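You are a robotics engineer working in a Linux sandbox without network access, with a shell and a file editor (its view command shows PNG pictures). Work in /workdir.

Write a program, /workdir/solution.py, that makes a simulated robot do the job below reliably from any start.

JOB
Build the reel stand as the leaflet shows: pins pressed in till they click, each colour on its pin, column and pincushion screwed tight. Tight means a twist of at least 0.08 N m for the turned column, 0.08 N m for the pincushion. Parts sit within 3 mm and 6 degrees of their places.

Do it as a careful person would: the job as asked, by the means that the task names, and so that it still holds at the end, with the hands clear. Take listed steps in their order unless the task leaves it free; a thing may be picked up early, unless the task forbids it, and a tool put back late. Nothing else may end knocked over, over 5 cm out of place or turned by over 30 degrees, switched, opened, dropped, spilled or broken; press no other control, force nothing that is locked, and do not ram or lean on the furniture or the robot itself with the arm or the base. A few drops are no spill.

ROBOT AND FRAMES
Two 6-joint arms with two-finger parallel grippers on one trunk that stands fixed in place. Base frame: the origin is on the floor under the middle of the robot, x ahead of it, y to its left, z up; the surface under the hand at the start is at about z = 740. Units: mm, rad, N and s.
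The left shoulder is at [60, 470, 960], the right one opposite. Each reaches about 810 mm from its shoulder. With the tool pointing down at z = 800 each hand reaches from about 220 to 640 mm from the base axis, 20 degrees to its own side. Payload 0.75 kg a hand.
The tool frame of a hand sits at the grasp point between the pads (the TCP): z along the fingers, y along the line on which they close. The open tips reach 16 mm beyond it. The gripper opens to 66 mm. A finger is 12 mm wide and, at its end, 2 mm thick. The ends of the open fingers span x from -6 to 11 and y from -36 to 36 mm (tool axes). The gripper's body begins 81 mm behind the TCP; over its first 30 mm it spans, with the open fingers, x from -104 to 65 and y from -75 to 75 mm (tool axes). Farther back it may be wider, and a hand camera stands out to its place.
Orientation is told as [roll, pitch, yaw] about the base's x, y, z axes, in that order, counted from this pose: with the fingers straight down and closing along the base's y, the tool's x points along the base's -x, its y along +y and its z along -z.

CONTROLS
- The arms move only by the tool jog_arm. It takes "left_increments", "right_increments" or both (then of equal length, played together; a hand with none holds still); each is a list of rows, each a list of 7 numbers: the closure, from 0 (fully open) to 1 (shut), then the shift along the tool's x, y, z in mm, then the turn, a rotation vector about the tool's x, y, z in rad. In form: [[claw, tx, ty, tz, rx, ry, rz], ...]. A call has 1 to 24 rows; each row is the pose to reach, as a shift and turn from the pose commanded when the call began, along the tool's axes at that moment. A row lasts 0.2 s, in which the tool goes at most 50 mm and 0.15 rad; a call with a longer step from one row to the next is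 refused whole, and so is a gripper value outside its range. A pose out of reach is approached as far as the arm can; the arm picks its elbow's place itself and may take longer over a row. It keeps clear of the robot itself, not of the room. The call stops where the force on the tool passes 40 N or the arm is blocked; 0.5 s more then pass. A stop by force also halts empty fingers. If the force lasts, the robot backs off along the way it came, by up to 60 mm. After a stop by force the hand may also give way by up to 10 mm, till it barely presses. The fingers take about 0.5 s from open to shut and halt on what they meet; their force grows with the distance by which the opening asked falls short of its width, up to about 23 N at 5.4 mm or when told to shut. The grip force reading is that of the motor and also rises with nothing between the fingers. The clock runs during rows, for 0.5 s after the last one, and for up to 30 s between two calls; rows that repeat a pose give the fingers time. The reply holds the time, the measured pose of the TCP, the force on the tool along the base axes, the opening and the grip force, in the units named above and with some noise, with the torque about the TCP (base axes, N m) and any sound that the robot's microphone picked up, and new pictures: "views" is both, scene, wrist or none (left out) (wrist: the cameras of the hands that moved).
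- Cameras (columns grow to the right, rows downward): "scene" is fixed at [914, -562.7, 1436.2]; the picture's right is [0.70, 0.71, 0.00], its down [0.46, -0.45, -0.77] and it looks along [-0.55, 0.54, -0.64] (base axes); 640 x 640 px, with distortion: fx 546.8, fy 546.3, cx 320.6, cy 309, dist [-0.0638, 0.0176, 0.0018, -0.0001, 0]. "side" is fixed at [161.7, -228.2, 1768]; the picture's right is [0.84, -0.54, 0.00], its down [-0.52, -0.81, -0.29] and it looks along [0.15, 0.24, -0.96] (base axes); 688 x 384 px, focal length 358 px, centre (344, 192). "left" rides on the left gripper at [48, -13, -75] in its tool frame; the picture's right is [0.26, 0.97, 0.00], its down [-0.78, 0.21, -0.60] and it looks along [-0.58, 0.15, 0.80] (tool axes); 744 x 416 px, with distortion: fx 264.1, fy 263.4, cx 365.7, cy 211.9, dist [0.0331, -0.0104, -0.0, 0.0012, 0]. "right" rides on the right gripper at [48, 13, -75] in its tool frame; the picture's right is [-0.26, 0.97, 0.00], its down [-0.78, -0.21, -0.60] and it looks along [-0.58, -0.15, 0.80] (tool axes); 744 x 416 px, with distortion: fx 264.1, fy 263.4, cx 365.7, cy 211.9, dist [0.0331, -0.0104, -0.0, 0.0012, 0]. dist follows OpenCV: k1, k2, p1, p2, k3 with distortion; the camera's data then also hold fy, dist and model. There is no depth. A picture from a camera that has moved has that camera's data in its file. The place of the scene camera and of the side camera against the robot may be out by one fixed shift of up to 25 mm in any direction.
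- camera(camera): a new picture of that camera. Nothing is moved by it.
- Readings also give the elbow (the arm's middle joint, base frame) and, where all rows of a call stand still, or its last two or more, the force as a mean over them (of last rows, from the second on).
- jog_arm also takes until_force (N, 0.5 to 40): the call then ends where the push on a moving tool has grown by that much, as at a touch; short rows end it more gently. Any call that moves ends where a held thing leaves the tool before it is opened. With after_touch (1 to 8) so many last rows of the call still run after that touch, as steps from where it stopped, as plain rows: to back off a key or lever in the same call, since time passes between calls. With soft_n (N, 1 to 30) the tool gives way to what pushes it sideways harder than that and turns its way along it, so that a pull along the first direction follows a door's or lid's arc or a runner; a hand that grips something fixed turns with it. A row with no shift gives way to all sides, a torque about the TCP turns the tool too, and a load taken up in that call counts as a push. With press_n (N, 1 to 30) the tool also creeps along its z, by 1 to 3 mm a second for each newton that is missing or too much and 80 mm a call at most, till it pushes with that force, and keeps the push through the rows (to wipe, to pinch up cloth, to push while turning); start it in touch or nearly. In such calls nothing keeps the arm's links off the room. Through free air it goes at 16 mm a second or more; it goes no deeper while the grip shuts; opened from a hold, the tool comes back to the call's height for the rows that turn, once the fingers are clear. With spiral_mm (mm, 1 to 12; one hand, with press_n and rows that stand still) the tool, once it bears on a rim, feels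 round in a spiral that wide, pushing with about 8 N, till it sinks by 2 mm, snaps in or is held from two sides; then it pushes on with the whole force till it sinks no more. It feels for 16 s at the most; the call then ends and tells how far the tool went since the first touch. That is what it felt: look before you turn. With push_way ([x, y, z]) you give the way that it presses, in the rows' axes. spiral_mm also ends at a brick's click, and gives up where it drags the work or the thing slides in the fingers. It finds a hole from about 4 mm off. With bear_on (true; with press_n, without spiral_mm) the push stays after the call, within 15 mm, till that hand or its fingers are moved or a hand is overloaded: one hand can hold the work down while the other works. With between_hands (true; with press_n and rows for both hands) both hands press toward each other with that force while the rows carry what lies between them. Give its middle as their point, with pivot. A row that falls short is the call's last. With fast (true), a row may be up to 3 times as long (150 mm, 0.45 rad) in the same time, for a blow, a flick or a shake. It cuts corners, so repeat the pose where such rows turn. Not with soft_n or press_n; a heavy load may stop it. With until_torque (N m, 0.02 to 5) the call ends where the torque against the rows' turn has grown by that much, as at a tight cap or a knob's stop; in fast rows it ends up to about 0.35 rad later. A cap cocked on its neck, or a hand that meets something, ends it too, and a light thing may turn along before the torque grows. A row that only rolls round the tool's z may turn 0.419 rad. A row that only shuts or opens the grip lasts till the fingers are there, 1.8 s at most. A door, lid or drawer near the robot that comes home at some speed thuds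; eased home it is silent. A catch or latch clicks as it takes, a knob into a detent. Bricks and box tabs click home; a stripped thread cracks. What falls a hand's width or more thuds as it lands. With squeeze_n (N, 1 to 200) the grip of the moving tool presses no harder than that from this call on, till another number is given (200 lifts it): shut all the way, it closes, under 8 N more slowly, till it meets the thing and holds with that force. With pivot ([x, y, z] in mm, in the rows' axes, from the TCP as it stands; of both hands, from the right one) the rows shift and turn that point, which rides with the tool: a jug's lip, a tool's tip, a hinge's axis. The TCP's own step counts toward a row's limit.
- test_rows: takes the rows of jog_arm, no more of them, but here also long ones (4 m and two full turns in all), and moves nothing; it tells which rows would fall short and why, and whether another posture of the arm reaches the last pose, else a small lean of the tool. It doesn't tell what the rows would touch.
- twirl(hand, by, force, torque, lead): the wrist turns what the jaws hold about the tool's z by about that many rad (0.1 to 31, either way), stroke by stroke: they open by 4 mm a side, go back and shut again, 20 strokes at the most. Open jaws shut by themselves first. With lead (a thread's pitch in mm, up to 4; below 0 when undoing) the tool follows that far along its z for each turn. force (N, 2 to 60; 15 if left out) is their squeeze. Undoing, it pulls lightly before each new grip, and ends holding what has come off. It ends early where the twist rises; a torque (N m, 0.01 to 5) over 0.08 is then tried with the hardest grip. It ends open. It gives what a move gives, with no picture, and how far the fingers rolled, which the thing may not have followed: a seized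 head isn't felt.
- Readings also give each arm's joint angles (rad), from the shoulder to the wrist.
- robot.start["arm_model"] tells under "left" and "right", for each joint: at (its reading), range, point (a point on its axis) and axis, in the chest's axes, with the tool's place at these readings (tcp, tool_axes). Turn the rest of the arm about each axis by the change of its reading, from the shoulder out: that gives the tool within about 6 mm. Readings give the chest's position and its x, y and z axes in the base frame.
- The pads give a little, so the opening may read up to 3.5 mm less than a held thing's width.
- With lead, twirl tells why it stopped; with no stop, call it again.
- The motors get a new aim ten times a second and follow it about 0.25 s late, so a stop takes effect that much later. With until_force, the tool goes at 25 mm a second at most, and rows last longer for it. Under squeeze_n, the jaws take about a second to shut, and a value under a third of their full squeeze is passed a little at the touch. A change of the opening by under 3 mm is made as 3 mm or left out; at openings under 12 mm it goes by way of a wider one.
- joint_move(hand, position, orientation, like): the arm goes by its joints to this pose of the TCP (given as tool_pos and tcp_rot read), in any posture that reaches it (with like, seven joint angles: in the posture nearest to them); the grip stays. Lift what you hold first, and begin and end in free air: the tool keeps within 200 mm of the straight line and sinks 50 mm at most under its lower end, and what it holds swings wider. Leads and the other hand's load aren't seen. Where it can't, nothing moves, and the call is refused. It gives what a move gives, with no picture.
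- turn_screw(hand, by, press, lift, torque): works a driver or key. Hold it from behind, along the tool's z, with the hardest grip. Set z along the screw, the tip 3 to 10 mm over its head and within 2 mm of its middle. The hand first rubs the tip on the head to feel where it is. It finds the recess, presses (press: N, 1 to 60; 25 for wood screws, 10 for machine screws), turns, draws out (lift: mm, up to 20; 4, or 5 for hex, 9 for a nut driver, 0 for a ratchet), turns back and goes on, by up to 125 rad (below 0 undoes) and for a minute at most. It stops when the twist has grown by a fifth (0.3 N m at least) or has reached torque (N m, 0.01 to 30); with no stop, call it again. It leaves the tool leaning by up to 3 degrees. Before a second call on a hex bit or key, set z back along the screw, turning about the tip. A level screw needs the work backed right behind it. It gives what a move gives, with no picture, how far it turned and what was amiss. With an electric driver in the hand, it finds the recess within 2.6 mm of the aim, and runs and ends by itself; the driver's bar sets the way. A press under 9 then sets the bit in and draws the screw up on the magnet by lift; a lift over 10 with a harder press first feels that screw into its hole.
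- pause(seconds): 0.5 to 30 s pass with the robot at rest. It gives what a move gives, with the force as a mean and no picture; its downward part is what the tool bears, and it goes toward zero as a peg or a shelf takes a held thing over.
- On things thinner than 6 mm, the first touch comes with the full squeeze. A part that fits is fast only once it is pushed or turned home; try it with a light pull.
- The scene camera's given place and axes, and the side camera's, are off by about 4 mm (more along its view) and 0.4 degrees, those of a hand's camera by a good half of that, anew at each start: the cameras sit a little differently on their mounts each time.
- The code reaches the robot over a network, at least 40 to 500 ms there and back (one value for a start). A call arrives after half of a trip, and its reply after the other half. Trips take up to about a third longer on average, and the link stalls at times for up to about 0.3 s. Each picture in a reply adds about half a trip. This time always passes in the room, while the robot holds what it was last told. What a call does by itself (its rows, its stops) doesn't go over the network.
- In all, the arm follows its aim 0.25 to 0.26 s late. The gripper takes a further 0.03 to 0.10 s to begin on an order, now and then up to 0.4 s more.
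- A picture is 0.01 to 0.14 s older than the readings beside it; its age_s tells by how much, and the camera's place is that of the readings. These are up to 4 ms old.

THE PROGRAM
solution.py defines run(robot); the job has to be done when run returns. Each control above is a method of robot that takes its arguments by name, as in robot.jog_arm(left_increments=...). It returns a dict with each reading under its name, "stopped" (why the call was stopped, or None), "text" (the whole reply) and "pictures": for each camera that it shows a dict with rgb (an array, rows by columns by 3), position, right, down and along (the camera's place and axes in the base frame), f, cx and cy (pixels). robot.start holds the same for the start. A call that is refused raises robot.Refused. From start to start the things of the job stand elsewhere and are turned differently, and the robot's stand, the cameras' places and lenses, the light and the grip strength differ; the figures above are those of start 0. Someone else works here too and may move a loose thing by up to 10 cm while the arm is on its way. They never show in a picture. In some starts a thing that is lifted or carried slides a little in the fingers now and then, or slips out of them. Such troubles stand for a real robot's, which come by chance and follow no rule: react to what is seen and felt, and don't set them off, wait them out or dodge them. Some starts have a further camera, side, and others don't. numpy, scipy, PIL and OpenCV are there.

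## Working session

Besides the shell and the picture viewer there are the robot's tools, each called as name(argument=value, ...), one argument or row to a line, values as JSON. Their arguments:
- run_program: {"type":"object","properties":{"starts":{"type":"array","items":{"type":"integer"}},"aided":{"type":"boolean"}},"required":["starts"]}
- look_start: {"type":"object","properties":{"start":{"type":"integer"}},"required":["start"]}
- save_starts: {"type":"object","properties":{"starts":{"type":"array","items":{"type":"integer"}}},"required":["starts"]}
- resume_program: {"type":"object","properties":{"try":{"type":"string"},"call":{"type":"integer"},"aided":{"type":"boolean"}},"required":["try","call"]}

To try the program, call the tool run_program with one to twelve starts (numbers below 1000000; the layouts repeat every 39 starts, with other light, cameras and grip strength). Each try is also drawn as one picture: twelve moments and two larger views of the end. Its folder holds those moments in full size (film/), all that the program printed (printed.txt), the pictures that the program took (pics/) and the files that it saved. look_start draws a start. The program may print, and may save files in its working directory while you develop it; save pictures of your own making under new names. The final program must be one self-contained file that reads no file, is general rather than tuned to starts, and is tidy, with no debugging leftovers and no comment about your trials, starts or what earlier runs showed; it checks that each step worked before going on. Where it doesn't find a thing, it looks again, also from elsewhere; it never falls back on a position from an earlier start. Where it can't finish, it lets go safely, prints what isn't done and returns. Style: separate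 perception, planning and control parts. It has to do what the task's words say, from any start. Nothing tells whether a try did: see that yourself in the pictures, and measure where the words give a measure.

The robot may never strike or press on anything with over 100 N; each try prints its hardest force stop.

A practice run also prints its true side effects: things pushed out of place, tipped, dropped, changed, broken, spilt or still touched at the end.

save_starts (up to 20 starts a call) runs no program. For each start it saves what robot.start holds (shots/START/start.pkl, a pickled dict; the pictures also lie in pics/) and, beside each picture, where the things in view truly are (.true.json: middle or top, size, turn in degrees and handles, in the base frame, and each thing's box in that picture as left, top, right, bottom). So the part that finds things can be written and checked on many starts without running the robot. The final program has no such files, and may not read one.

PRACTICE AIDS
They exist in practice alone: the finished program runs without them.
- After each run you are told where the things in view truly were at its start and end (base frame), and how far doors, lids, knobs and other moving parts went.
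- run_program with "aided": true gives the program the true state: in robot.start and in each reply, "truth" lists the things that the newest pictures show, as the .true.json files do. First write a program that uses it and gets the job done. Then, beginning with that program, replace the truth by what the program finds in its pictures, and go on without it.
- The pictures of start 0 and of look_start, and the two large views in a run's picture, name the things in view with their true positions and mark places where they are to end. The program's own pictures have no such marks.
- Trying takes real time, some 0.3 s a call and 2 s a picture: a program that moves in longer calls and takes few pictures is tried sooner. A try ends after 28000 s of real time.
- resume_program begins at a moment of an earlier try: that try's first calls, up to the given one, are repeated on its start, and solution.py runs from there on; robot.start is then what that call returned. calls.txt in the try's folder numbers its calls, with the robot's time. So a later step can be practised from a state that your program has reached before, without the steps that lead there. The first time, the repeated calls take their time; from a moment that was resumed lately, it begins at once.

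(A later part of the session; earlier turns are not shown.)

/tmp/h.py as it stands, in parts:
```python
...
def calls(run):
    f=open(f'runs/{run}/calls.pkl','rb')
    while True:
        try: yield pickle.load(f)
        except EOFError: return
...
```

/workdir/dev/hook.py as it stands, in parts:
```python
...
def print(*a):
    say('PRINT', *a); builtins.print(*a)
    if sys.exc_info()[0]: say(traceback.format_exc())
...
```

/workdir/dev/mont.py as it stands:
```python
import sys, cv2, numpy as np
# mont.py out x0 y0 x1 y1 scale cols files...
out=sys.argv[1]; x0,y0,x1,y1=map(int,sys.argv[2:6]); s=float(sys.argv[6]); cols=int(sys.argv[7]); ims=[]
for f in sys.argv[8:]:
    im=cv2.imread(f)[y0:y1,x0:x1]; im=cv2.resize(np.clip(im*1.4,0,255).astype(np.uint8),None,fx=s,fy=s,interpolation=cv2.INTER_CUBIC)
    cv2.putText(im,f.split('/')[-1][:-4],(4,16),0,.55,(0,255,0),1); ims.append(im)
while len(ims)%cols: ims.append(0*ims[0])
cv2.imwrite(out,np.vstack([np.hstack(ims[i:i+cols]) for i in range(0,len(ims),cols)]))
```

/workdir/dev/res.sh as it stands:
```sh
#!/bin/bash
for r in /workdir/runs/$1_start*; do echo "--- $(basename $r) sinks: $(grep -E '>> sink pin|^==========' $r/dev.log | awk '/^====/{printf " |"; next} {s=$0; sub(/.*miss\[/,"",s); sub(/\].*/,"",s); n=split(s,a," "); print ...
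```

run_program(
  starts=[358,359,360,361,362,363,364,365,366,367,368,369],
  aided=true,
)

```text
start 358: the program ran to its end; ended at 326 s after 123 calls; force stops 0; side effects: none; picture: runs/043_start358/film.png
truly, at the start (base frame, mm): large reel middle [307.0, 165.0, 767.0], turned 58.0 degrees; large reel middle [506.0, 298.0, 765.0], turned 45.0 degrees; large reel middle [294.0, -31.0, 767.0], turned 6.0 degrees; large reel middle [308.0, 253.0, 767.0], turned -102.0 degrees; small reel middle [402.0, -330.0, 760.0], turned 77.0 degrees; small reel middle [599.0, -392.0, 760.0], turned 47.0 degrees; small reel middle [268.0, -187.0, 751.0], turned -98.0 degrees; upper tier middle [403.0, -480.0, 764.0], turned 28.0 degrees; silver thimble middle [377.0, 124.0, 757.0], turned 128.0 degrees; reel pin middle [543.0, 225.0, 774.0], turned -90.0 degrees; reel pin middle [543.0, 170.0, 774.0], turned -90.0 degrees; reel pin middle [543.0, 115.0, 774.0], turned -90.0 degrees; reel pin middle [543.0, 60.0, 774.0], turned -90.0 degrees; turned column middle [548.0, -230.0, 807.0], turned -90.0 degrees; pincushion middle [423.0, 49.0, 766.0], turned -108.0 degrees; stand parts board middle [448.0, -90.0, 749.0], turned -90.0 degrees
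truly, at the end (base frame, mm): large reel middle [307.0, 165.0, 767.0], turned 58.0 degrees; large reel middle [506.0, 298.0, 765.0], turned 45.0 degrees; large reel middle [294.0, -31.0, 767.0], turned 6.0 degrees; large reel middle [308.0, 253.0, 767.0], turned -102.0 degrees; small reel middle [402.0, -330.0, 760.0], turned 77.0 degrees; small reel middle [599.0, -392.0, 760.0], turned 47.0 degrees; small reel middle [268.0, -187.0, 751.0], turned -98.0 degrees; upper tier middle [403.0, -480.0, 764.0], turned 28.0 degrees; silver thimble middle [377.0, 124.0, 757.0], turned 128.0 degrees; reel pin middle [543.0, 225.0, 774.0], turned -90.0 degrees; reel pin middle [543.0, 170.0, 774.0], turned -90.0 degrees; reel pin middle [538.0, -135.0, 791.0], turned -161.0 degrees; reel pin middle [543.0, 60.0, 774.0], turned -90.0 degrees; turned column middle [548.0, -230.0, 807.0], turned -90.0 degrees; pincushion middle [393.0, 59.0, 766.0], turned -108.0 degrees; stand foot middle [493.0, -90.0, 760.0], turned -90.0 degrees
pincushion: it slipped out
RESULT pincushion 0 True 1
pin: it slipped out
pin: the pin did not click
RESULT pin 0 True 2

start 359: the program ran to its end; ended at 280 s after 92 calls; force stops 0; side effects: none; picture: runs/043_start359/film.png
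truly, at the start (base frame, mm): large reel middle [387.0, 357.0, 767.0], turned -14.0 degrees; large reel middle [294.0, 277.0, 767.0], turned 149.0 degrees; large reel middle [291.0, 4.0, 767.0], turned -113.0 degrees; large reel middle [494.0, 350.0, 767.0], turned 146.0 degrees; small reel middle [297.0, -263.0, 760.0], turned 143.0 degrees; small reel middle [333.0, -210.0, 760.0], turned 119.0 degrees; small reel middle [268.0, -192.0, 751.0], turned -74.0 degrees; upper tier middle [582.0, -314.0, 765.0], turned 117.0 degrees; silver thimble middle [499.0, -171.0, 757.0], turned 20.0 degrees; reel pin middle [543.0, 325.0, 774.0], turned -90.0 degrees; reel pin middle [543.0, 270.0, 774.0], turned -90.0 degrees; reel pin middle [543.0, 215.0, 774.0], turned -90.0 degrees; reel pin middle [543.0, 160.0, 774.0], turned -90.0 degrees; turned column middle [548.0, -130.0, 807.0], turned -90.0 degrees; pincushion middle [372.0, 161.0, 766.0], turned -84.0 degrees; stand parts board middle [448.0, 10.0, 749.0], turned -90.0 degrees
truly, at the end (base frame, mm): large reel middle [387.0, 357.0, 767.0], turned -14.0 degrees; large reel middle [294.0, 277.0, 767.0], turned 149.0 degrees; large reel middle [291.0, 4.0, 767.0], turned -113.0 degrees; large reel middle [494.0, 350.0, 767.0], turned 146.0 degrees; small reel middle [297.0, -263.0, 760.0], turned 143.0 degrees; small reel middle [333.0, -210.0, 760.0], turned 119.0 degrees; small reel middle [268.0, -192.0, 751.0], turned -74.0 degrees; upper tier middle [582.0, -314.0, 765.0], turned 117.0 degrees; silver thimble middle [499.0, -171.0, 757.0], turned 20.0 degrees; reel pin middle [543.0, 325.0, 774.0], turned -90.0 degrees; reel pin middle [543.0, 270.0, 774.0], turned -90.0 degrees; reel pin middle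 [543.0, 215.0, 774.0], turned -90.0 degrees; reel pin middle [538.0, -35.0, 791.0], turned -175.0 degrees; turned column middle [548.0, -130.0, 807.0], turned -90.0 degrees; pincushion middle [394.0, 208.0, 766.0], turned 14.0 degrees; stand foot middle [493.0, 10.0, 760.0], turned -90.0 degrees
pincushion: it slipped out
RESULT pincushion 0.4 True 1
pin: it slipped out
RESULT pin 0 True 1

start 360: the program ran to its end; ended at 430 s after 148 calls; force stops 0; side effects: none; picture: runs/043_start360/film.png
truly, at the start (base frame, mm): large reel middle [296.0, 118.0, 767.0], turned -29.0 degrees; large reel middle [450.0, 308.0, 764.0], turned 42.0 degrees; large reel middle [484.0, 77.0, 767.0], turned 58.0 degrees; large reel middle [323.0, 283.0, 767.0], turned -25.0 degrees; small reel middle [344.0, -433.0, 760.0], turned 145.0 degrees; small reel middle [398.0, -321.0, 760.0], turned 144.0 degrees; small reel middle [292.0, -141.0, 760.0], turned 47.0 degrees; upper tier middle [489.0, -400.0, 765.0], turned -167.0 degrees; silver thimble middle [433.0, -208.0, 757.0], turned 40.0 degrees; reel pin middle [543.0, 225.0, 774.0], turned -90.0 degrees; reel pin middle [543.0, 170.0, 774.0], turned -90.0 degrees; reel pin middle [543.0, 115.0, 774.0], turned -90.0 degrees; reel pin middle [543.0, 60.0, 774.0], turned -90.0 degrees; turned column middle [548.0, -230.0, 807.0], turned -90.0 degrees; pincushion middle [359.0, -44.0, 766.0], turned 179.0 degrees; stand parts board middle [448.0, -90.0, 749.0], turned -90.0 degrees
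truly, at the end (base frame, mm): large reel middle [296.0, 118.0, 767.0], turned -29.0 degrees; large reel middle [450.0, 308.0, 764.0], turned 42.0 degrees; large reel middle [484.0, 77.0, 767.0], turned 58.0 degrees; large reel middle [323.0, 283.0, 767.0], turned -25.0 degrees; small reel middle [344.0, -433.0, 760.0], turned 145.0 degrees; small reel middle [398.0, -321.0, 760.0], turned 144.0 degrees; small reel middle [292.0, -141.0, 760.0], turned 47.0 degrees; upper tier middle [489.0, -400.0, 765.0], turned -167.0 degrees; silver thimble middle [433.0, -208.0, 757.0], turned 40.0 degrees; reel pin middle [543.0, 115.0, 774.0], turned -90.0 degrees; reel pin middle [538.0, -135.0, 791.0], turned -121.0 degrees; turned column middle [548.0, -230.0, 807.0], turned -90.0 degrees; pincushion middle [400.0, 124.0, 766.0], turned 146.0 degrees; stand foot middle [493.0, -90.0, 760.0], turned -90.0 degrees; stand parts board middle [448.0, -90.0, 749.0], turned -90.0 degrees; reel stand leaflet middle [759.0, -59.0, 873.0], turned -91.0 degrees
pincushion: it slipped out
RESULT pincushion 0.55 True 1
pin: it slipped out
RESULT pin 0.4 True 1

start 361: the program ran to its end; ended at 304 s after 110 calls; force stops 0; side effects: none; picture: runs/043_start361/film.png
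truly, at the start (base frame, mm): large reel middle [358.0, 308.0, 764.0], turned -101.0 degrees; large reel middle [271.0, -82.0, 764.0], turned -56.0 degrees; large reel middle [487.0, 36.0, 767.0], turned -120.0 degrees; large reel middle [319.0, 194.0, 767.0], turned -128.0 degrees; small reel middle [328.0, -436.0, 760.0], turned -6.0 degrees; small reel middle [405.0, -300.0, 760.0], turned -74.0 degrees; small reel middle [452.0, -277.0, 760.0], turned 56.0 degrees; upper tier middle [521.0, -418.0, 765.0], turned 105.0 degrees; silver thimble middle [275.0, -182.0, 751.0], turned -151.0 degrees; reel pin middle [543.0, 225.0, 774.0], turned -90.0 degrees; reel pin middle [543.0, 170.0, 774.0], turned -90.0 degrees; reel pin middle [543.0, 115.0, 774.0], turned -90.0 degrees; reel pin middle [543.0, 60.0, 774.0], turned -90.0 degrees; turned column middle [548.0, -230.0, 807.0], turned -90.0 degrees; pincushion middle [379.0, -92.0, 766.0], turned 178.0 degrees; stand parts board middle [448.0, -90.0, 749.0], turned -90.0 degrees
truly, at the end (base frame, mm): large reel middle [358.0, 308.0, 764.0], turned -101.0 degrees; large reel middle [271.0, -82.0, 764.0], turned -56.0 degrees; large reel middle [487.0, 36.0, 767.0], turned -120.0 degrees; large reel middle [319.0, 194.0, 767.0], turned -128.0 degrees; small reel middle [328.0, -436.0, 760.0], turned -6.0 degrees; small reel middle [405.0, -300.0, 760.0], turned -74.0 degrees; small reel middle [452.0, -277.0, 760.0], turned 56.0 degrees; upper tier middle [521.0, -418.0, 765.0], turned 105.0 degrees; silver thimble middle [353.0, -288.0, 757.0], turned 127.0 degrees; reel pin middle [543.0, 225.0, 774.0], turned -90.0 degrees; reel pin middle [538.0, -135.0, 791.0], turned -135.0 degrees; reel pin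 middle [543.0, 115.0, 774.0], turned -90.0 degrees; reel pin middle [503.0, 8.0, 774.0], turned -97.0 degrees; turned column middle [548.0, -230.0, 807.0], turned -90.0 degrees; pincushion middle [379.0, -92.0, 766.0], turned 178.0 degrees; stand foot middle [493.0, -90.0, 760.0], turned -90.0 degrees
thimble: it slipped out
RESULT thimble 0.5 True 1
pin: it slipped out
RESULT pin 0.55 True 1

start 362: the program ran to its end; ended at 481 s after 132 calls; force stops 0; side effects: none; picture: runs/043_start362/film.png
truly, at the start (base frame, mm): large reel middle [425.0, 127.0, 767.0], turned -146.0 degrees; large reel middle [485.0, 107.0, 767.0], turned 6.0 degrees; large reel middle [300.0, 150.0, 767.0], turned 165.0 degrees; large reel middle [446.0, 190.0, 767.0], turned 20.0 degrees; small reel middle [405.0, -334.0, 760.0], turned -115.0 degrees; small reel middle [525.0, -303.0, 760.0], turned 113.0 degrees; small reel middle [298.0, -202.0, 760.0], turned -107.0 degrees; upper tier middle [489.0, -409.0, 765.0], turned 95.0 degrees; silver thimble middle [429.0, -275.0, 757.0], turned 17.0 degrees; reel pin middle [543.0, 225.0, 774.0], turned -90.0 degrees; reel pin middle [543.0, 170.0, 774.0], turned -90.0 degrees; reel pin middle [543.0, 115.0, 774.0], turned -90.0 degrees; reel pin middle [543.0, 60.0, 774.0], turned -90.0 degrees; turned column middle [548.0, -230.0, 807.0], turned -90.0 degrees; pincushion middle [361.0, -106.0, 766.0], turned -3.0 degrees; stand parts board middle [448.0, -90.0, 749.0], turned -90.0 degrees
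truly, at the end (base frame, mm): large reel middle [425.0, 127.0, 767.0], turned -146.0 degrees; large reel middle [485.0, 107.0, 767.0], turned 6.0 degrees; large reel middle [300.0, 150.0, 767.0], turned 165.0 degrees; large reel middle [446.0, 190.0, 767.0], turned 20.0 degrees; small reel middle [405.0, -334.0, 760.0], turned -115.0 degrees; small reel middle [515.0, -328.0, 757.0], turned 133.0 degrees; small reel middle [298.0, -202.0, 760.0], turned -107.0 degrees; upper tier middle [511.0, -300.0, 768.0], turned 115.0 degrees; silver thimble middle [429.0, -275.0, 757.0], turned 17.0 degrees; reel pin middle [543.0, 225.0, 774.0], turned -90.0 degrees; reel pin middle [543.0, 170.0, 774.0], turned -90.0 degrees; reel pin middle [497.0, -3.0, 749.0], turned 58.0 degrees; reel pin middle [538.0, -135.0, 791.0], turned -164.0 degrees; turned column middle [548.0, -230.0, 807.0], turned -90.0 degrees; pincushion middle [361.0, -106.0, 766.0], turned -3.0 degrees; stand foot middle [493.0, -90.0, 760.0], turned -90.0 degrees
upper tier: it slipped out
upper tier: the upper tier is nowhere to be seen
upper tier: the upper tier is nowhere to be seen
upper tier: the upper tier is nowhere to be seen
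RESULT upper tier 0.4 False 3
pin: it slipped out
RESULT pin 0.3 True 1

start 363: the program ran to its end; ended at 279 s after 90 calls; force stops 0; side effects: none; picture: runs/043_start363/film.png
truly, at the start (base frame, mm): large reel middle [436.0, 181.0, 767.0], turned -174.0 degrees; large reel middle [388.0, 322.0, 767.0], turned 78.0 degrees; large reel middle [286.0, 353.0, 764.0], turned 64.0 degrees; large reel middle [272.0, 247.0, 767.0], turned 90.0 degrees; small reel middle [399.0, -350.0, 760.0], turned -165.0 degrees; small reel middle [387.0, -286.0, 760.0], turned -78.0 degrees; small reel middle [282.0, 63.0, 760.0], turned 109.0 degrees; upper tier middle [544.0, -348.0, 765.0], turned -78.0 degrees; silver thimble middle [269.0, 117.0, 757.0], turned -88.0 degrees; reel pin middle [493.0, 275.0, 774.0], turned -90.0 degrees; reel pin middle [493.0, 220.0, 774.0], turned -90.0 degrees; reel pin middle [493.0, 165.0, 774.0], turned -90.0 degrees; reel pin middle [493.0, 110.0, 774.0], turned -90.0 degrees; turned column middle [498.0, -180.0, 807.0], turned -90.0 degrees; pincushion middle [335.0, 128.0, 766.0], turned -175.0 degrees; stand parts board middle [398.0, -40.0, 749.0], turned -90.0 degrees
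truly, at the end (base frame, mm): large reel middle [436.0, 181.0, 767.0], turned -174.0 degrees; large reel middle [388.0, 322.0, 767.0], turned 78.0 degrees; large reel middle [286.0, 353.0, 764.0], turned 64.0 degrees; large reel middle [272.0, 247.0, 767.0], turned 90.0 degrees; small reel middle [399.0, -350.0, 760.0], turned -165.0 degrees; small reel middle [387.0, -286.0, 760.0], turned -78.0 degrees; small reel middle [282.0, 63.0, 760.0], turned 109.0 degrees; upper tier middle [544.0, -348.0, 765.0], turned -78.0 degrees; silver thimble middle [344.0, 210.0, 757.0], turned -60.0 degrees; reel pin middle [493.0, 275.0, 774.0], turned -90.0 degrees; reel pin middle [493.0, 220.0, 774.0], turned -90.0 degrees; reel pin middle [493.0, 165.0, 774.0], turned -90.0 degrees; reel pin middle [488.0, -85.0, 791.0], turned -56.0 degrees; turned column middle [498.0, -180.0, 807.0], turned -90.0 degrees; pincushion middle [335.0, 128.0, 766.0], turned -175.0 degrees; stand foot middle [443.0, -40.0, 760.0], turned -90.0 degrees
thimble: it slipped out
RESULT thimble 0 True 1
pin: it slipped out
RESULT pin 0 True 1

start 364: the program ran to its end; ended at 205 s after 71 calls; force stops 0; side effects: none; picture: runs/043_start364/film.png
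truly, at the start (base frame, mm): large reel middle [325.0, -33.0, 767.0], turned 15.0 degrees; large reel middle [311.0, 75.0, 767.0], turned -110.0 degrees; large reel middle [335.0, -99.0, 767.0], turned 28.0 degrees; large reel middle [280.0, 186.0, 765.0], turned -145.0 degrees; small reel middle [585.0, -416.0, 760.0], turned -130.0 degrees; small reel middle [424.0, -512.0, 760.0], turned 155.0 degrees; small reel middle [418.0, -288.0, 760.0], turned -38.0 degrees; upper tier middle [455.0, -402.0, 765.0], turned -55.0 degrees; silver thimble middle [491.0, -251.0, 757.0], turned 55.0 degrees; reel pin middle [543.0, 175.0, 774.0], turned -90.0 degrees; reel pin middle [543.0, 120.0, 774.0], turned -90.0 degrees; reel pin middle [543.0, 65.0, 774.0], turned -90.0 degrees; reel pin middle [543.0, 10.0, 774.0], turned -90.0 degrees; turned column middle [548.0, -280.0, 807.0], turned -90.0 degrees; pincushion middle [462.0, -14.0, 766.0], turned 124.0 degrees; stand parts board middle [448.0, -140.0, 749.0], turned -90.0 degrees
truly, at the end (base frame, mm): large reel middle [325.0, -33.0, 767.0], turned 15.0 degrees; large reel middle [311.0, 75.0, 767.0], turned -110.0 degrees; large reel middle [335.0, -99.0, 767.0], turned 28.0 degrees; large reel middle [280.0, 186.0, 765.0], turned -145.0 degrees; small reel middle [585.0, -416.0, 760.0], turned -130.0 degrees; small reel middle [424.0, -512.0, 760.0], turned 155.0 degrees; small reel middle [418.0, -288.0, 760.0], turned -38.0 degrees; upper tier middle [455.0, -402.0, 765.0], turned -55.0 degrees; silver thimble middle [491.0, -251.0, 757.0], turned 55.0 degrees; reel pin middle [543.0, 175.0, 774.0], turned -90.0 degrees; reel pin middle [543.0, 65.0, 774.0], turned -90.0 degrees; reel pin middle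 [543.0, 10.0, 774.0], turned -90.0 degrees; turned column middle [493.0, -140.0, 828.0], turned 90.0 degrees; pincushion middle [393.0, 58.0, 766.0], turned 124.0 degrees; stand foot middle [493.0, -140.0, 760.0], turned -90.0 degrees; stand parts board middle [448.0, -140.0, 749.0], turned -90.0 degrees
pincushion: it slipped out
RESULT pincushion 0 True 1
column: it slipped out
RESULT column 0 True 1

start 365: the program ran to its end; ended at 473 s after 127 calls; force stops 0; side effects: none; picture: runs/043_start365/film.png
truly, at the start (base frame, mm): large reel middle [401.0, 205.0, 767.0], turned -54.0 degrees; large reel middle [504.0, 117.0, 767.0], turned -104.0 degrees; large reel middle [318.0, 239.0, 767.0], turned -47.0 degrees; large reel middle [312.0, 94.0, 767.0], turned -105.0 degrees; small reel middle [315.0, -425.0, 760.0], turned -72.0 degrees; small reel middle [294.0, -306.0, 760.0], turned 5.0 degrees; small reel middle [421.0, -239.0, 760.0], turned 24.0 degrees; upper tier middle [474.0, -367.0, 765.0], turned -34.0 degrees; silver thimble middle [388.0, 90.0, 757.0], turned -95.0 degrees; reel pin middle [543.0, 225.0, 774.0], turned -90.0 degrees; reel pin middle [543.0, 170.0, 774.0], turned -90.0 degrees; reel pin middle [543.0, 115.0, 774.0], turned -90.0 degrees; reel pin middle [543.0, 60.0, 774.0], turned -90.0 degrees; turned column middle [548.0, -230.0, 807.0], turned -90.0 degrees; pincushion middle [350.0, -29.0, 766.0], turned 76.0 degrees; stand parts board middle [448.0, -90.0, 749.0], turned -90.0 degrees
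truly, at the end (base frame, mm): large reel middle [401.0, 205.0, 767.0], turned -54.0 degrees; large reel middle [504.0, 117.0, 767.0], turned -104.0 degrees; large reel middle [318.0, 239.0, 767.0], turned -47.0 degrees; large reel middle [312.0, 94.0, 767.0], turned -105.0 degrees; small reel middle [315.0, -425.0, 760.0], turned -72.0 degrees; small reel middle [294.0, -306.0, 760.0], turned 5.0 degrees; small reel middle [434.0, -222.0, 757.0], turned -30.0 degrees; upper tier middle [463.0, -229.0, 768.0], turned -50.0 degrees; silver thimble middle [388.0, 90.0, 757.0], turned -95.0 degrees; reel pin middle [543.0, 225.0, 774.0], turned -90.0 degrees; reel pin middle [543.0, 170.0, 774.0], turned -90.0 degrees; reel pin middle [543.0, 115.0, 774.0], turned -90.0 degrees; reel pin middle [543.0, 60.0, 774.0], turned -90.0 degrees; turned column middle [493.0, -90.0, 828.0], turned -147.0 degrees; pincushion middle [350.0, -29.0, 766.0], turned 76.0 degrees; stand foot middle [493.0, -90.0, 760.0], turned -90.0 degrees
upper tier: it slipped out
upper tier: the upper tier does not get to its place
upper tier: the upper tier is not where it was
upper tier: the upper tier is not where it was
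RESULT upper tier 0.55 False 3
column: it slipped out
column: the right arm was stopped: stopped in row 5 (right hand): the held thing left the tool; the commanded pose is now the measured one
RESULT column 0.4 True 2

start 366: the program ran to its end; ended at 318 s after 108 calls; force stops 0; side effects: none; picture: runs/043_start366/film.png
truly, at the start (base frame, mm): large reel middle [484.0, 50.0, 767.0], turned -146.0 degrees; large reel middle [272.0, -100.0, 764.0], turned -61.0 degrees; large reel middle [319.0, -31.0, 767.0], turned -149.0 degrees; large reel middle [506.0, 235.0, 767.0], turned 176.0 degrees; small reel middle [395.0, -432.0, 760.0], turned -40.0 degrees; small reel middle [411.0, -282.0, 760.0], turned 43.0 degrees; small reel middle [358.0, -190.0, 760.0], turned 26.0 degrees; upper tier middle [552.0, -422.0, 765.0], turned -116.0 degrees; silver thimble middle [441.0, -228.0, 757.0], turned 136.0 degrees; reel pin middle [543.0, 225.0, 774.0], turned -90.0 degrees; reel pin middle [543.0, 170.0, 774.0], turned -90.0 degrees; reel pin middle [543.0, 115.0, 774.0], turned -90.0 degrees; reel pin middle [543.0, 60.0, 774.0], turned -90.0 degrees; turned column middle [548.0, -230.0, 807.0], turned -90.0 degrees; pincushion middle [342.0, 57.0, 766.0], turned -124.0 degrees; stand parts board middle [448.0, -90.0, 749.0], turned -90.0 degrees
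truly, at the end (base frame, mm): large reel middle [393.0, 109.0, 767.0], turned -94.0 degrees; large reel middle [272.0, -100.0, 764.0], turned -61.0 degrees; large reel middle [309.0, -26.0, 767.0], turned -165.0 degrees; large reel middle [506.0, 235.0, 767.0], turned 176.0 degrees; small reel middle [395.0, -432.0, 760.0], turned -40.0 degrees; small reel middle [411.0, -282.0, 760.0], turned 43.0 degrees; small reel middle [358.0, -190.0, 760.0], turned 26.0 degrees; upper tier middle [552.0, -422.0, 765.0], turned -116.0 degrees; silver thimble middle [452.0, -248.0, 757.0], turned 132.0 degrees; reel pin middle [543.0, 225.0, 774.0], turned -90.0 degrees; reel pin middle [543.0, 170.0, 774.0], turned -90.0 degrees; reel pin middle [543.0, 115.0, 774.0], turned -90.0 degrees; reel pin middle [543.0, 60.0, 774.0], turned -90.0 degrees; turned column middle [493.0, -90.0, 828.0], turned 162.0 degrees; pincushion middle [342.0, 57.0, 766.0], turned -124.0 degrees; stand foot middle [493.0, -90.0, 760.0], turned -90.0 degrees
red reel: it slipped out
RESULT red reel 0.5 True 1
column: it slipped out
RESULT column 0.55 True 1

start 367: the program ran to its end; ended at 221 s after 76 calls; force stops 0; side effects: none; picture: runs/043_start367/film.png
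truly, at the start (base frame, mm): large reel middle [320.0, -30.0, 767.0], turned -81.0 degrees; large reel middle [405.0, 177.0, 767.0], turned -13.0 degrees; large reel middle [301.0, 262.0, 767.0], turned 62.0 degrees; large reel middle [291.0, 156.0, 767.0], turned -165.0 degrees; small reel middle [631.0, -388.0, 751.0], turned -94.0 degrees; small reel middle [414.0, -281.0, 760.0], turned -74.0 degrees; small reel middle [313.0, -168.0, 760.0], turned -60.0 degrees; upper tier middle [507.0, -447.0, 765.0], turned 105.0 degrees; silver thimble middle [307.0, -211.0, 757.0], turned 149.0 degrees; reel pin middle [543.0, 225.0, 774.0], turned -90.0 degrees; reel pin middle [543.0, 170.0, 774.0], turned -90.0 degrees; reel pin middle [543.0, 115.0, 774.0], turned -90.0 degrees; reel pin middle [543.0, 60.0, 774.0], turned -90.0 degrees; turned column middle [548.0, -230.0, 807.0], turned -90.0 degrees; pincushion middle [438.0, 82.0, 766.0], turned 176.0 degrees; stand parts board middle [448.0, -90.0, 749.0], turned -90.0 degrees
truly, at the end (base frame, mm): large reel middle [320.0, -30.0, 767.0], turned -81.0 degrees; large reel middle [405.0, 177.0, 767.0], turned -13.0 degrees; large reel middle [301.0, 262.0, 767.0], turned 62.0 degrees; large reel middle [291.0, 156.0, 767.0], turned -165.0 degrees; small reel middle [353.0, -289.0, 760.0], turned -173.0 degrees; small reel middle [414.0, -281.0, 760.0], turned -74.0 degrees; small reel middle [313.0, -168.0, 760.0], turned -60.0 degrees; upper tier middle [507.0, -447.0, 765.0], turned 105.0 degrees; silver thimble middle [307.0, -211.0, 757.0], turned 150.0 degrees; reel pin middle [543.0, 225.0, 774.0], turned -90.0 degrees; reel pin middle [543.0, 170.0, 774.0], turned -90.0 degrees; reel pin middle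 [543.0, 115.0, 774.0], turned -90.0 degrees; reel pin middle [543.0, 60.0, 774.0], turned -90.0 degrees; turned column middle [493.0, -90.0, 828.0], turned -14.0 degrees; pincushion middle [438.0, 82.0, 766.0], turned 176.0 degrees; stand foot middle [493.0, -90.0, 760.0], turned -90.0 degrees
pink reel: it slipped out
RESULT pink reel 0.5 True 1
column: it slipped out
RESULT column 0 True 1

start 368: the program ran to its end; ended at 430 s after 124 calls; force stops 0; side effects: none; picture: runs/043_start368/film.png
truly, at the start (base frame, mm): large reel middle [332.0, 143.0, 767.0], turned 95.0 degrees; large reel middle [431.0, 123.0, 767.0], turned 97.0 degrees; large reel middle [493.0, -70.0, 767.0], turned -114.0 degrees; large reel middle [278.0, 34.0, 765.0], turned -130.0 degrees; small reel middle [467.0, -564.0, 760.0], turned -118.0 degrees; small reel middle [563.0, -517.0, 760.0], turned 74.0 degrees; small reel middle [306.0, -152.0, 760.0], turned 169.0 degrees; upper tier middle [447.0, -454.0, 765.0], turned 116.0 degrees; silver thimble middle [623.0, -348.0, 749.0], turned -90.0 degrees; reel pin middle [543.0, 125.0, 774.0], turned -90.0 degrees; reel pin middle [543.0, 70.0, 774.0], turned -90.0 degrees; reel pin middle [543.0, 15.0, 774.0], turned -90.0 degrees; reel pin middle [543.0, -40.0, 774.0], turned -90.0 degrees; turned column middle [548.0, -330.0, 807.0], turned -90.0 degrees; pincushion middle [342.0, -214.0, 766.0], turned 125.0 degrees; stand parts board middle [448.0, -190.0, 749.0], turned -90.0 degrees
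truly, at the end (base frame, mm): large reel middle [332.0, 143.0, 767.0], turned 95.0 degrees; large reel middle [367.0, 111.0, 767.0], turned 166.0 degrees; large reel middle [493.0, -70.0, 767.0], turned -114.0 degrees; large reel middle [278.0, 34.0, 765.0], turned -130.0 degrees; small reel middle [467.0, -564.0, 760.0], turned -118.0 degrees; small reel middle [563.0, -517.0, 760.0], turned 74.0 degrees; small reel middle [306.0, -152.0, 760.0], turned 169.0 degrees; upper tier middle [447.0, -454.0, 765.0], turned 116.0 degrees; silver thimble middle [623.0, -348.0, 749.0], turned -90.0 degrees; reel pin middle [543.0, 125.0, 774.0], turned -90.0 degrees; reel pin middle [543.0, 70.0, 774.0], turned -90.0 degrees; reel pin middle [543.0, 15.0, 774.0], turned -90.0 degrees; reel pin middle [543.0, -40.0, 774.0], turned -90.0 degrees; turned column middle [493.0, -190.0, 828.0], turned 97.0 degrees; pincushion middle [339.0, -205.0, 765.0], turned 38.0 degrees; stand foot middle [493.0, -190.0, 760.0], turned -90.0 degrees
pincushion: it slipped out
pincushion: the pincushion is nowhere to be seen
pincushion: the pincushion is nowhere to be seen
pincushion: the pincushion is nowhere to be seen
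RESULT pincushion 0.3 False 3
column: it slipped out
RESULT column 0.3 True 1

start 369: the program ran to its end; ended at 327 s after 118 calls; force stops 0; side effects: none; picture: runs/043_start369/film.png
truly, at the start (base frame, mm): large reel middle [358.0, 45.0, 767.0], turned 145.0 degrees; large reel middle [410.0, -250.0, 767.0], turned -75.0 degrees; large reel middle [275.0, 105.0, 764.0], turned 175.0 degrees; large reel middle [493.0, 64.0, 767.0], turned -126.0 degrees; small reel middle [331.0, -535.0, 754.0], turned -57.0 degrees; small reel middle [294.0, -360.0, 760.0], turned 162.0 degrees; small reel middle [628.0, -251.0, 751.0], turned 83.0 degrees; upper tier middle [499.0, -439.0, 765.0], turned -176.0 degrees; silver thimble middle [331.0, -303.0, 757.0], turned 88.0 degrees; reel pin middle [543.0, 175.0, 774.0], turned -90.0 degrees; reel pin middle [543.0, 120.0, 774.0], turned -90.0 degrees; reel pin middle [543.0, 65.0, 774.0], turned -90.0 degrees; reel pin middle [543.0, 10.0, 774.0], turned -90.0 degrees; turned column middle [548.0, -280.0, 807.0], turned -90.0 degrees; pincushion middle [353.0, -59.0, 766.0], turned 92.0 degrees; stand parts board middle [448.0, -140.0, 749.0], turned -90.0 degrees
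truly, at the end (base frame, mm): large reel middle [358.0, 45.0, 767.0], turned 145.0 degrees; large reel middle [410.0, -250.0, 767.0], turned -75.0 degrees; large reel middle [393.0, 111.0, 767.0], turned 82.0 degrees; large reel middle [478.0, 135.0, 767.0], turned -89.0 degrees; small reel middle [331.0, -535.0, 754.0], turned -57.0 degrees; small reel middle [294.0, -360.0, 760.0], turned 163.0 degrees; small reel middle [628.0, -251.0, 751.0], turned 83.0 degrees; upper tier middle [499.0, -439.0, 765.0], turned -176.0 degrees; silver thimble middle [331.0, -303.0, 757.0], turned 88.0 degrees; reel pin middle [542.0, 175.0, 774.0], turned -90.0 degrees; reel pin middle [542.0, 120.0, 774.0], turned -90.0 degrees; reel pin middle [538.0, -185.0, 791.0], turned -83.0 degrees; turned column middle [548.0, -280.0, 807.0], turned -90.0 degrees; pincushion middle [353.0, -59.0, 766.0], turned 92.0 degrees; stand foot middle [493.0, -140.0, 760.0], turned -90.0 degrees; stand parts board middle [448.0, -140.0, 749.0], turned -90.0 degrees
blue reel: it slipped out
RESULT blue reel 0.4 True 1
pin: it slipped out
RESULT pin 0.5 True 1
```

```bash
cd /workdir && for s in 358 360 361 362 365 368 369; do echo "== $s"; grep -E "^DROP|^TRUTH|^RESULT|^search|>> find|>> plan |^PRINT|^settle" runs/043_start$s/dev.log | awk '/^DROP/{p=1} p' | grep -v "TRUTH reel pin \[ *50\." | grep -v "TRUTH \(large\|small\)" | cut -c1-130 | sed 's/  */ /g; s/ [0-9.]*s$//' | tr '\n' '|' | cut -c1-1900; echo; done
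```

```text
== 358
DROP pincushion at [-69. 137. 39.]|PRINT pincushion: it slipped out|TRUTH pincushion [-68. 137. 20.] tilt 0 yaw -108|search pincushion 0.45|>> find pincushion [-68.4 137.15 19.95] err[-0.4 0.2 -0.1] tilt 0/0 yaw 0/-108|>> plan pincushion cost 2.0 left pitch 5 to [-100. 150. 0.]|settle pincushion 0.60|TRUTH pincushion [-100. 149. 20.] tilt 0 yaw -108|RESULT pincushion 0 True 1|>> plan pin 1 cost 4.6 left pitch 20 to [-44.12 44.06 16.08]|>> plan pin 2 cost 4.6 left pitch 20 to [-44.12 44.06 16.08]|>> plan pin 3 cost 4.6 left pitch 20 to [-44.12 44.06 16.08]|>> plan pin 4 cost 4.6 left pitch 20 to [-44.12 44.06 16.08]|>> plan pin 2 cost 4.6 left pitch 20 to [-44.12 44.06 16.08]|DROP pin 2 at [ 51. 205. 51.]|PRINT pin: it slipped out|>> find pin 2 [ 50. 205. 28.5] err[0. 0. 0.5] tilt 0/0 yaw 0/-88|>> plan pin 1 cost 4.7 left pitch 20 to [-45.03 44.46 16.07]|>> plan pin 2 cost 4.7 left pitch 20 to [-45.03 44.46 16.07]|>> plan pin 3 cost 4.7 left pitch 20 to [-45.03 44.46 16.07]|>> plan pin 4 cost 4.7 left pitch 20 to [-45.03 44.46 16.07]|>> plan pin 2 cost 4.7 left pitch 20 to [-45.03 44.46 16.07]|>> plan pin 2 cost 2.1 right pitch 5 to [ 45.33 -45.52 16.18]|PRINT pin: the pin did not click|TRUTH reel pin [ 45. -45. 45.] tilt 0 yaw -161|RESULT pin 0 True 2|

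== 360
DROP pincushion at [-44. 29. 109.]|PRINT pincushion: it slipped out|TRUTH pincushion [-36. 16. 38.] tilt 43 yaw -170|search pincushion 0.35|>> find pincushion [-35.46 15.35 35.04] err[ 0.5 -0.6 -3. ] tilt 0/43 yaw 0/-170|>> plan pincushion cost 2.8 right pitch 30 to [-100. 200. 0.]|settle pincushion 0.37|TRUTH pincushion [-93. 214. 20.] tilt 0 yaw 146|RESULT pincushion 0.55 True 1|>> plan pin 1 cost 4.6 left pitch 20 to [-44.79 44.4 15.98]|>> plan pin 2 cost 4.5 left pitch 20 to [-44.79 44.4 15.98]|>> plan pin 3 cost 4.5 left pitch 20 to [-44.79 44.4 15.98]|>> plan pin 4 cost 4.5 left pitch 20 to [-44.79 44.4 15.98]|>> plan pin 4 cost 4.5 left pitch 20 to [-44.79 44.4 15.98]|DROP pin 4 at [ 2. 90. 58.]|PRINT pin: it slipped out|TRUTH reel pin [ 3. 89. 28.] tilt 0 yaw -98|search pin 4 0.30|>> find pin 4 [ 2.63 89.29 28.43] err[-0.4 0.3 0.4] tilt 0/0 yaw -0/-98|>> plan pin 1 cost 4.7 left pitch 20 to [-45.03 43.98 16. ]|>> plan pin 2 cost 4.7 left pitch 20 to [-45.03 43.98 16. ]|>> plan pin 3 cost 4.7 left pitch 20 to [-45.03 43.98 16. ]|>> plan pin 4 cost 2.3 right pitch 20 to [ 44.99 -46. 16.03]|>> plan pin 4 cost 2.3 right pitch 20 to [ 44.99 -46. 16.03]|settle pin 4 0.62|TRUTH reel pin [ 45. -45. 45.] tilt 0 yaw -121|RESULT pin 0.4 True 1|

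== 361
DROP thimble at [ -62. -203. 54.]|PRINT thimble: it slipped out|TRUTH silver thimble [ -62. -203. 11.] tilt 0 yaw -159|search thimble 0.51|>> find thimble [ -61.94 -203.11 11. ] err[ 0.1 -0.1 0. ] tilt 0/0 yaw 0/-159|>> plan thimble cost 2.9 right pitch 10 to [-140. -200. 0.]|settle thimble 0.47|TRUTH silver thimble [-140. -198. 11.] tilt 0 yaw 127|RESULT thimble 0.5 True 1|>> plan pin 1 cost 4.6 left pitch 20 to [-44.6 45.36 16.08]|>> plan pin 2 cost 4.6 left pitch 20 to [-44.6 45.36 16.08]|>> plan pin 3 cost 4.6 left pitch 20 to [-44.6 45.36 16.08]|>> plan pin 4 cost 4.6 left pitch 20 to [-44.6 45.36 16.08]|>> plan pin 2 cost 4.6 left pitch 20 to [-44.6 45.36 16.08]|DROP pin 2 at [11. 98. 61.]|PRINT pin: it slipped out|TRUTH reel pin [10. 98. 28.] tilt 0 yaw -97|search pin 2 0.31|>> find pin 2 [10.25 79.11 18. ] err[ 0.2 -18.9 -10. ] tilt 91/0 yaw -90/-97|>> plan pin 1 cost 4.8 left pitch 20 to [-45.06 44.14 16.09]|>> plan pin 2 cost 10.0 left pitch 31 to [-111.5 100. 3. ]|>> plan pin 3 cost 4.8 left pitch 20 to [-45.06 44.14 16.09]|>> plan pin 4 cost 4.8 left pitch 20 to [-45.06 44.14 16.09]|>> plan pin 4 cost 4.8 left pitch 20 to [-45.06 44.14 16.09]|>> plan pin 4 cost 2.1 right pitch 10 to [ 45.46 -45.26 16.1 ]|TRUTH reel pin [ 45. -45. 45.] tilt 0 yaw -135|TRUTH reel pin [10. 98. 28.] tilt 0 yaw -97|RESULT pin 0.55 True 1|

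== 362
DROP upper tier at [ 38. -173. 144.]|PRINT upper tier: it slipped out|TRUTH upper tier [ 18. -210. 22.] tilt 141 yaw 115|search upper tier 0.13|>> find upper tier False|search upper tier 0.00|>> find upper tier False|search upper tier 0.00|>> find upper tier False|PRINT upper tier: the upper tier is nowhere to be seen|search upper tier 0.10|>> find upper tier False|search upper tier 0.03|>> find upper tier False|search upper tier 0.00|>> find upper tier False|PRINT upper tier: the upper tier is nowhere to be seen|search upper tier 0.10|>> find upper tier False|search upper tier 0.03|>> find upper tier False|search upper tier 0.00|>> find upper tier False|PRINT upper tier: the upper tier is nowhere to be seen|RESULT upper tier 0.4 False 3|>> plan pin 1 cost 4.6 left pitch 20 to [-44.83 45.44 16.08]|>> plan pin 2 cost 4.7 left pitch 20 to [-44.83 45.44 16.08]|>> plan pin 3 cost 4.6 left pitch 20 to [-44.83 45.44 16.08]|>> plan pin 4 cost 4.6 left pitch 20 to [-44.83 45.44 16.08]|>> plan pin 1 cost 4.6 left pitch 20 to [-44.83 45.44 16.08]|DROP pin 1 at [ 34. 156. 80.]|PRINT pin: it slipped out|TRUTH reel pin [ 4. 87. 3.] tilt 90 yaw 58|>> find pin 1 [-44.92 44.83 44.57] err[-48.9 -42.2 41.6] tilt 0/90 yaw -0/58|>> plan pin 2 cost 6.3 left pitch 35 to [45.06 44.63 16.01]|>> plan pin 3 cost 4.8 right pitch 40 to [ 44.87 -45.37 16.02]|>> plan pin 4 cost 6.3 left pitch 35 to [45.06 44.63 16.01]|>> plan pin 3 cost 4.8 right pitch 40 to [ 44.87 -45.37 16.02]|TRUTH reel pin [ 4. 87. 3.] tilt 90 yaw 58|TRUTH reel pin [ 45. -45. 45.] tilt 0 yaw -164|RESULT pin 0.3 True 1|

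== 365
DROP upper tier at [ 29. -153. 146.]|PRINT upper tier: it slipped out|TRUTH upper tier [ -30. -139. 22.] tilt 143 yaw -47|search upper tier 0.50|>> find upper tier [ -27.43 -141.24 18.78] err[ 2.6 -2.2 -3.2] tilt 0/143 yaw 80/-47|>> plan upper tier cost 2.3 right pitch -0 to [-100. -250. 0.]|settle upper tier 0.44|>> plan upper tier cost 2.3 right pitch 5 to [-100. -250. 0.]|settle upper tier 0.39|>> plan upper tier cost 2.2 right pitch 10 to [-100. -250. 0.]|settle upper tier 0.28|>> plan upper tier cost 2.4 right pitch 15 to [-100. -250. 0.]|settle upper tier 0.28|>> plan upper tier cost 2.6 right pitch 15 to [-100. -250. 0.]|settle upper tier 0.29|>> plan upper tier cost 2.5 right pitch 15 to [-100. -250. 0.]|settle upper tier 0.29|>> plan upper tier cost 2.3 right pitch -0 to [-100. -250. 0.]|settle upper tier 0.44|PRINT upper tier: the upper tier does not get to its place|>> plan upper tier cost 2.5 right pitch 15 to [-100. -250. 0.]|settle upper tier 0.34|>> plan upper tier cost 2.5 right pitch 15 to [-100. -250. 0.]|settle upper tier 0.13|PRINT upper tier: the upper tier is not where it was|search upper tier 0.20|>> find upper tier False|search upper tier 0.25|>> find upper tier False|search upper tier 0.35|>> find upper tier [ -27.87 -142.43 18.83] err[ 2.1 -3.4 -3.2] tilt 0/143 yaw 67/-47|>> plan upper tier cost 2.2 right pitch 10 to [-100. -250. 0.]|settle upper tier 0.30|>> plan upper tier cost 2.3 right pitch 15 to [-100. -250. 0.]|settle upper tier 0.31|>> plan upper tier cost 2.8 right pitch 20 to [-100. -250. 0.]|settle upper tier 0.20|PRINT upper tier: the upper tier is not where it was|RESULT upper tier 0.55 False 3|>> plan column cost 3.2 right pitch 0 to [ 0.36 1.18 16.2 ]|settle column 0.57|DROP column at [ 38. -75. 66.]|PRINT column: it slipped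 out|TRUTH turned column [ 37. -149. 13.] tilt 89 yaw 0|search column 0.33|>> find column [ 35.78 -101.01

== 368
DROP pincushion at [-92. -8. 76.]|PRINT pincushion: it slipped out|TRUTH pincushion [-154. -15. 19.] tilt 166 yaw 38|search pincushion 0.00|>> find pincushion False|search pincushion 0.00|>> find pincushion False|search pincushion 0.00|>> find pincushion False|PRINT pincushion: the pincushion is nowhere to be seen|search pincushion 0.00|>> find pincushion False|search pincushion 0.00|>> find pincushion False|search pincushion 0.00|>> find pincushion False|PRINT pincushion: the pincushion is nowhere to be seen|search pincushion 0.00|>> find pincushion False|search pincushion 0.00|>> find pincushion False|search pincushion 0.00|>> find pincushion False|PRINT pincushion: the pincushion is nowhere to be seen|RESULT pincushion 0.3 False 3|>> plan column cost 3.1 right pitch 0 to [-0.09 0.36 16.2 ]|settle column 0.58|DROP column at [ 46. -103. 56.]|PRINT column: it slipped out|TRUTH turned column [ 47. -103. 62.] tilt 0 yaw -53|search column 0.50|>> find column [ 48.4 -102.35 61.34] err[ 0.4 -0.4 0.3] tilt 0/0 yaw -0/-53|>> plan column cost 3.5 right pitch 15 to [-0.07 0.05 16.17]|settle column 0.62|TRUTH turned column [ 0. 0. 82.] tilt 0 yaw 97|RESULT column 0.3 True 1|

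== 369
DROP blue reel at [-85. 161. 76.]|PRINT blue reel: it slipped out|search blue reel 0.58|>> find blue reel [-46.99 139.59 16.46] err[ 0. -0.4 0.5] tilt 90/90 yaw -37/62|>> plan blue reel cost 5.5 left pitch -25 to [-100. 250. 0.]|settle blue reel 0.83|RESULT blue reel 0.4 True 1|>> plan pin 1 cost 5.2 left pitch 30 to [-45.37 43.91 16.11]|>> plan pin 2 cost 5.2 left pitch 30 to [-45.37 43.91 16.11]|>> plan pin 3 cost 5.2 left pitch 30 to [-45.37 43.91 16.11]|>> plan pin 4 cost 3.3 right pitch 30 to [ 44.93 -45.79 16.09]|>> plan pin 4 cost 3.3 right pitch 30 to [ 44.93 -45.79 16.09]|DROP pin 4 at [62. 31. 62.]|PRINT pin: it slipped out|TRUTH reel pin [63. 31. 44.] tilt 0 yaw -120|search pin 4 0.36|>> find pin 4 [62.34 83.04 3.01] err[ -0.7 52. -41. ] tilt 90/0 yaw 81/-120|>> plan pin 1 cost 5.2 left pitch 30 to [-45.01 45.65 16.06]|>> plan pin 2 cost 5.2 left pitch 30 to [-45.01 45.65 16.06]|>> plan pin 3 cost 5.2 left pitch 30 to [-45.01 45.65 16.06]|>> plan pin 4 cost 9.7 right pitch 19 to [-100. -221.5 3. ]|>> plan pin 3 cost 5.2 left pitch 30 to [-45.01 45.65 16.06]|>> plan pin 3 cost 2.0 right pitch 5 to [ 45.25 -45.43 16.19]|TRUTH reel pin [ 49. 315. 28.] tilt 0 yaw -90|TRUTH reel pin [ 49. 260. 28.] tilt 0 yaw -90|TRUTH reel pin [ 45. -45. 45.] tilt 0 yaw -83|RESULT pin 0.5 True 1|
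```

```bash
cd /workdir && grep -B8 -A3 "left the tool" runs/043_start365/dev.log | grep "^#\|^>>" | cut -c1-200; ls runs/035_start323/pics | tr '\n' ' ' | cut -c1-200; echo; python - <<'EOF'
import re
L=[l.split() for l in open('runs/035_start323/calls.txt')]
for i,l in enumerate(L):
    if l[3]=='joint_move' and i>5: print(L[i-9:i+3])
EOF
```

```text
#87 see r q0.53 n416 tool[ 0.5 -0.6  0.3] base[-0.1  0.3] | column q0.29 n198 d[0.  0.2 0.5] [-0.3  0.  -0.3] z11.3 err[-0.8 47.6  1.2] tilt 87/89 yaw 90/0
#88 see r q0.53 n383 tool[-0.1 -0.2 -0.3] base[-0.2  0.2] | column q0.26 n161 d[ 0.2  0.4 -0. ] [ 0.2 -0.   0.2] z11.3 err[-0.  47.   1.5] tilt 87/89 yaw 90/0
#89 t356 pick r err[-0.3 -0.7 -2.4] F[ 5  2 -3] open22.8
#90 t358 pick r err[-2.2 -2.2 -4.4] F[ 0  0 -2] open22.8
#90 see r q0.74 n248 tool[-0.4  0.5 -0.3] base[-0.1  0.1] | held err[ 0.5 47.3  1.7] tilt 87/89 yaw 100/0
>> plan_put cost 0.1 pitch -0 arc 0 0.0s
#91 t363 travel r err[1.5 1.7 1.4] F[ 0 -1  0] open22.8
#91 see r q0.98 n51 tool[ 0.8 -0.8  1.2] base[-0.1  0.1] | held err[-32.6  33.9  -0.5] tilt 90/86 yaw 18/43
#92 jog_arm !!! stopped in row 5 (right hand): the held thing left the tool; the commanded pose is now the measured one None
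000_left.json 000_left.png 000_right.json 000_right.png 000_scene.json 000_scene.png 000_side.json 000_side.png 001_scene.json 001_scene.png 004_scene.json 004_scene.png 005_left.json 005_left.png 006

[['284', '758.9', 's', 'jog_arm'], ['285', '762.2', 's', 'jog_arm'], ['286', '764.7', 's', 'jog_arm'], ['287', '766.7', 's', 'jog_arm'], ['288', '768.6', 's', 'jog_arm'], ['289', '770.7', 's', 'jog_arm'], ['290', '774.1', 's', 'jog_arm'], ['291', '775.7', 's', 'jog_arm'], ['292', '778.2', 's', 'jog_arm'], ['293', '779.1', 's', 'joint_move'], ['294', '783.0', 's', 'jog_arm'], ['295', '787.2', 's', 'jog_arm']]
```

```bash
cd /workdir && ls runs/035_start323/pics | grep -E "^(28[2-9]|29[0-7])_.*png" | tr '\n' ' '; python dev/mont.py /tmp/m.png 0 0 744 416 0.6 3 $(ls runs/035_start323/pics/* | grep -E "/(28[4-9]|29[0-7])_.*png" | head -9); sed -n 280,296p runs/035_start323/calls.txt | tr '\n' ';'
```

```text
285_right.png 296_right.png 280 743.3 s jog_arm;281 745.6 s jog_arm;282 751.7 s jog_arm;283 757.2 s jog_arm;284 758.9 s jog_arm;285 762.2 s jog_arm;286 764.7 s jog_arm;287 766.7 s jog_arm;288 768.6 s jog_arm;289 770.7 s jog_arm;290 774.1 s jog_arm;291 775.7 s jog_arm;292 778.2 s jog_arm;293 779.1 s joint_move;294 783.0 s jog_arm;295 787.2 s jog_arm;296 794.5 s jog_arm;
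```

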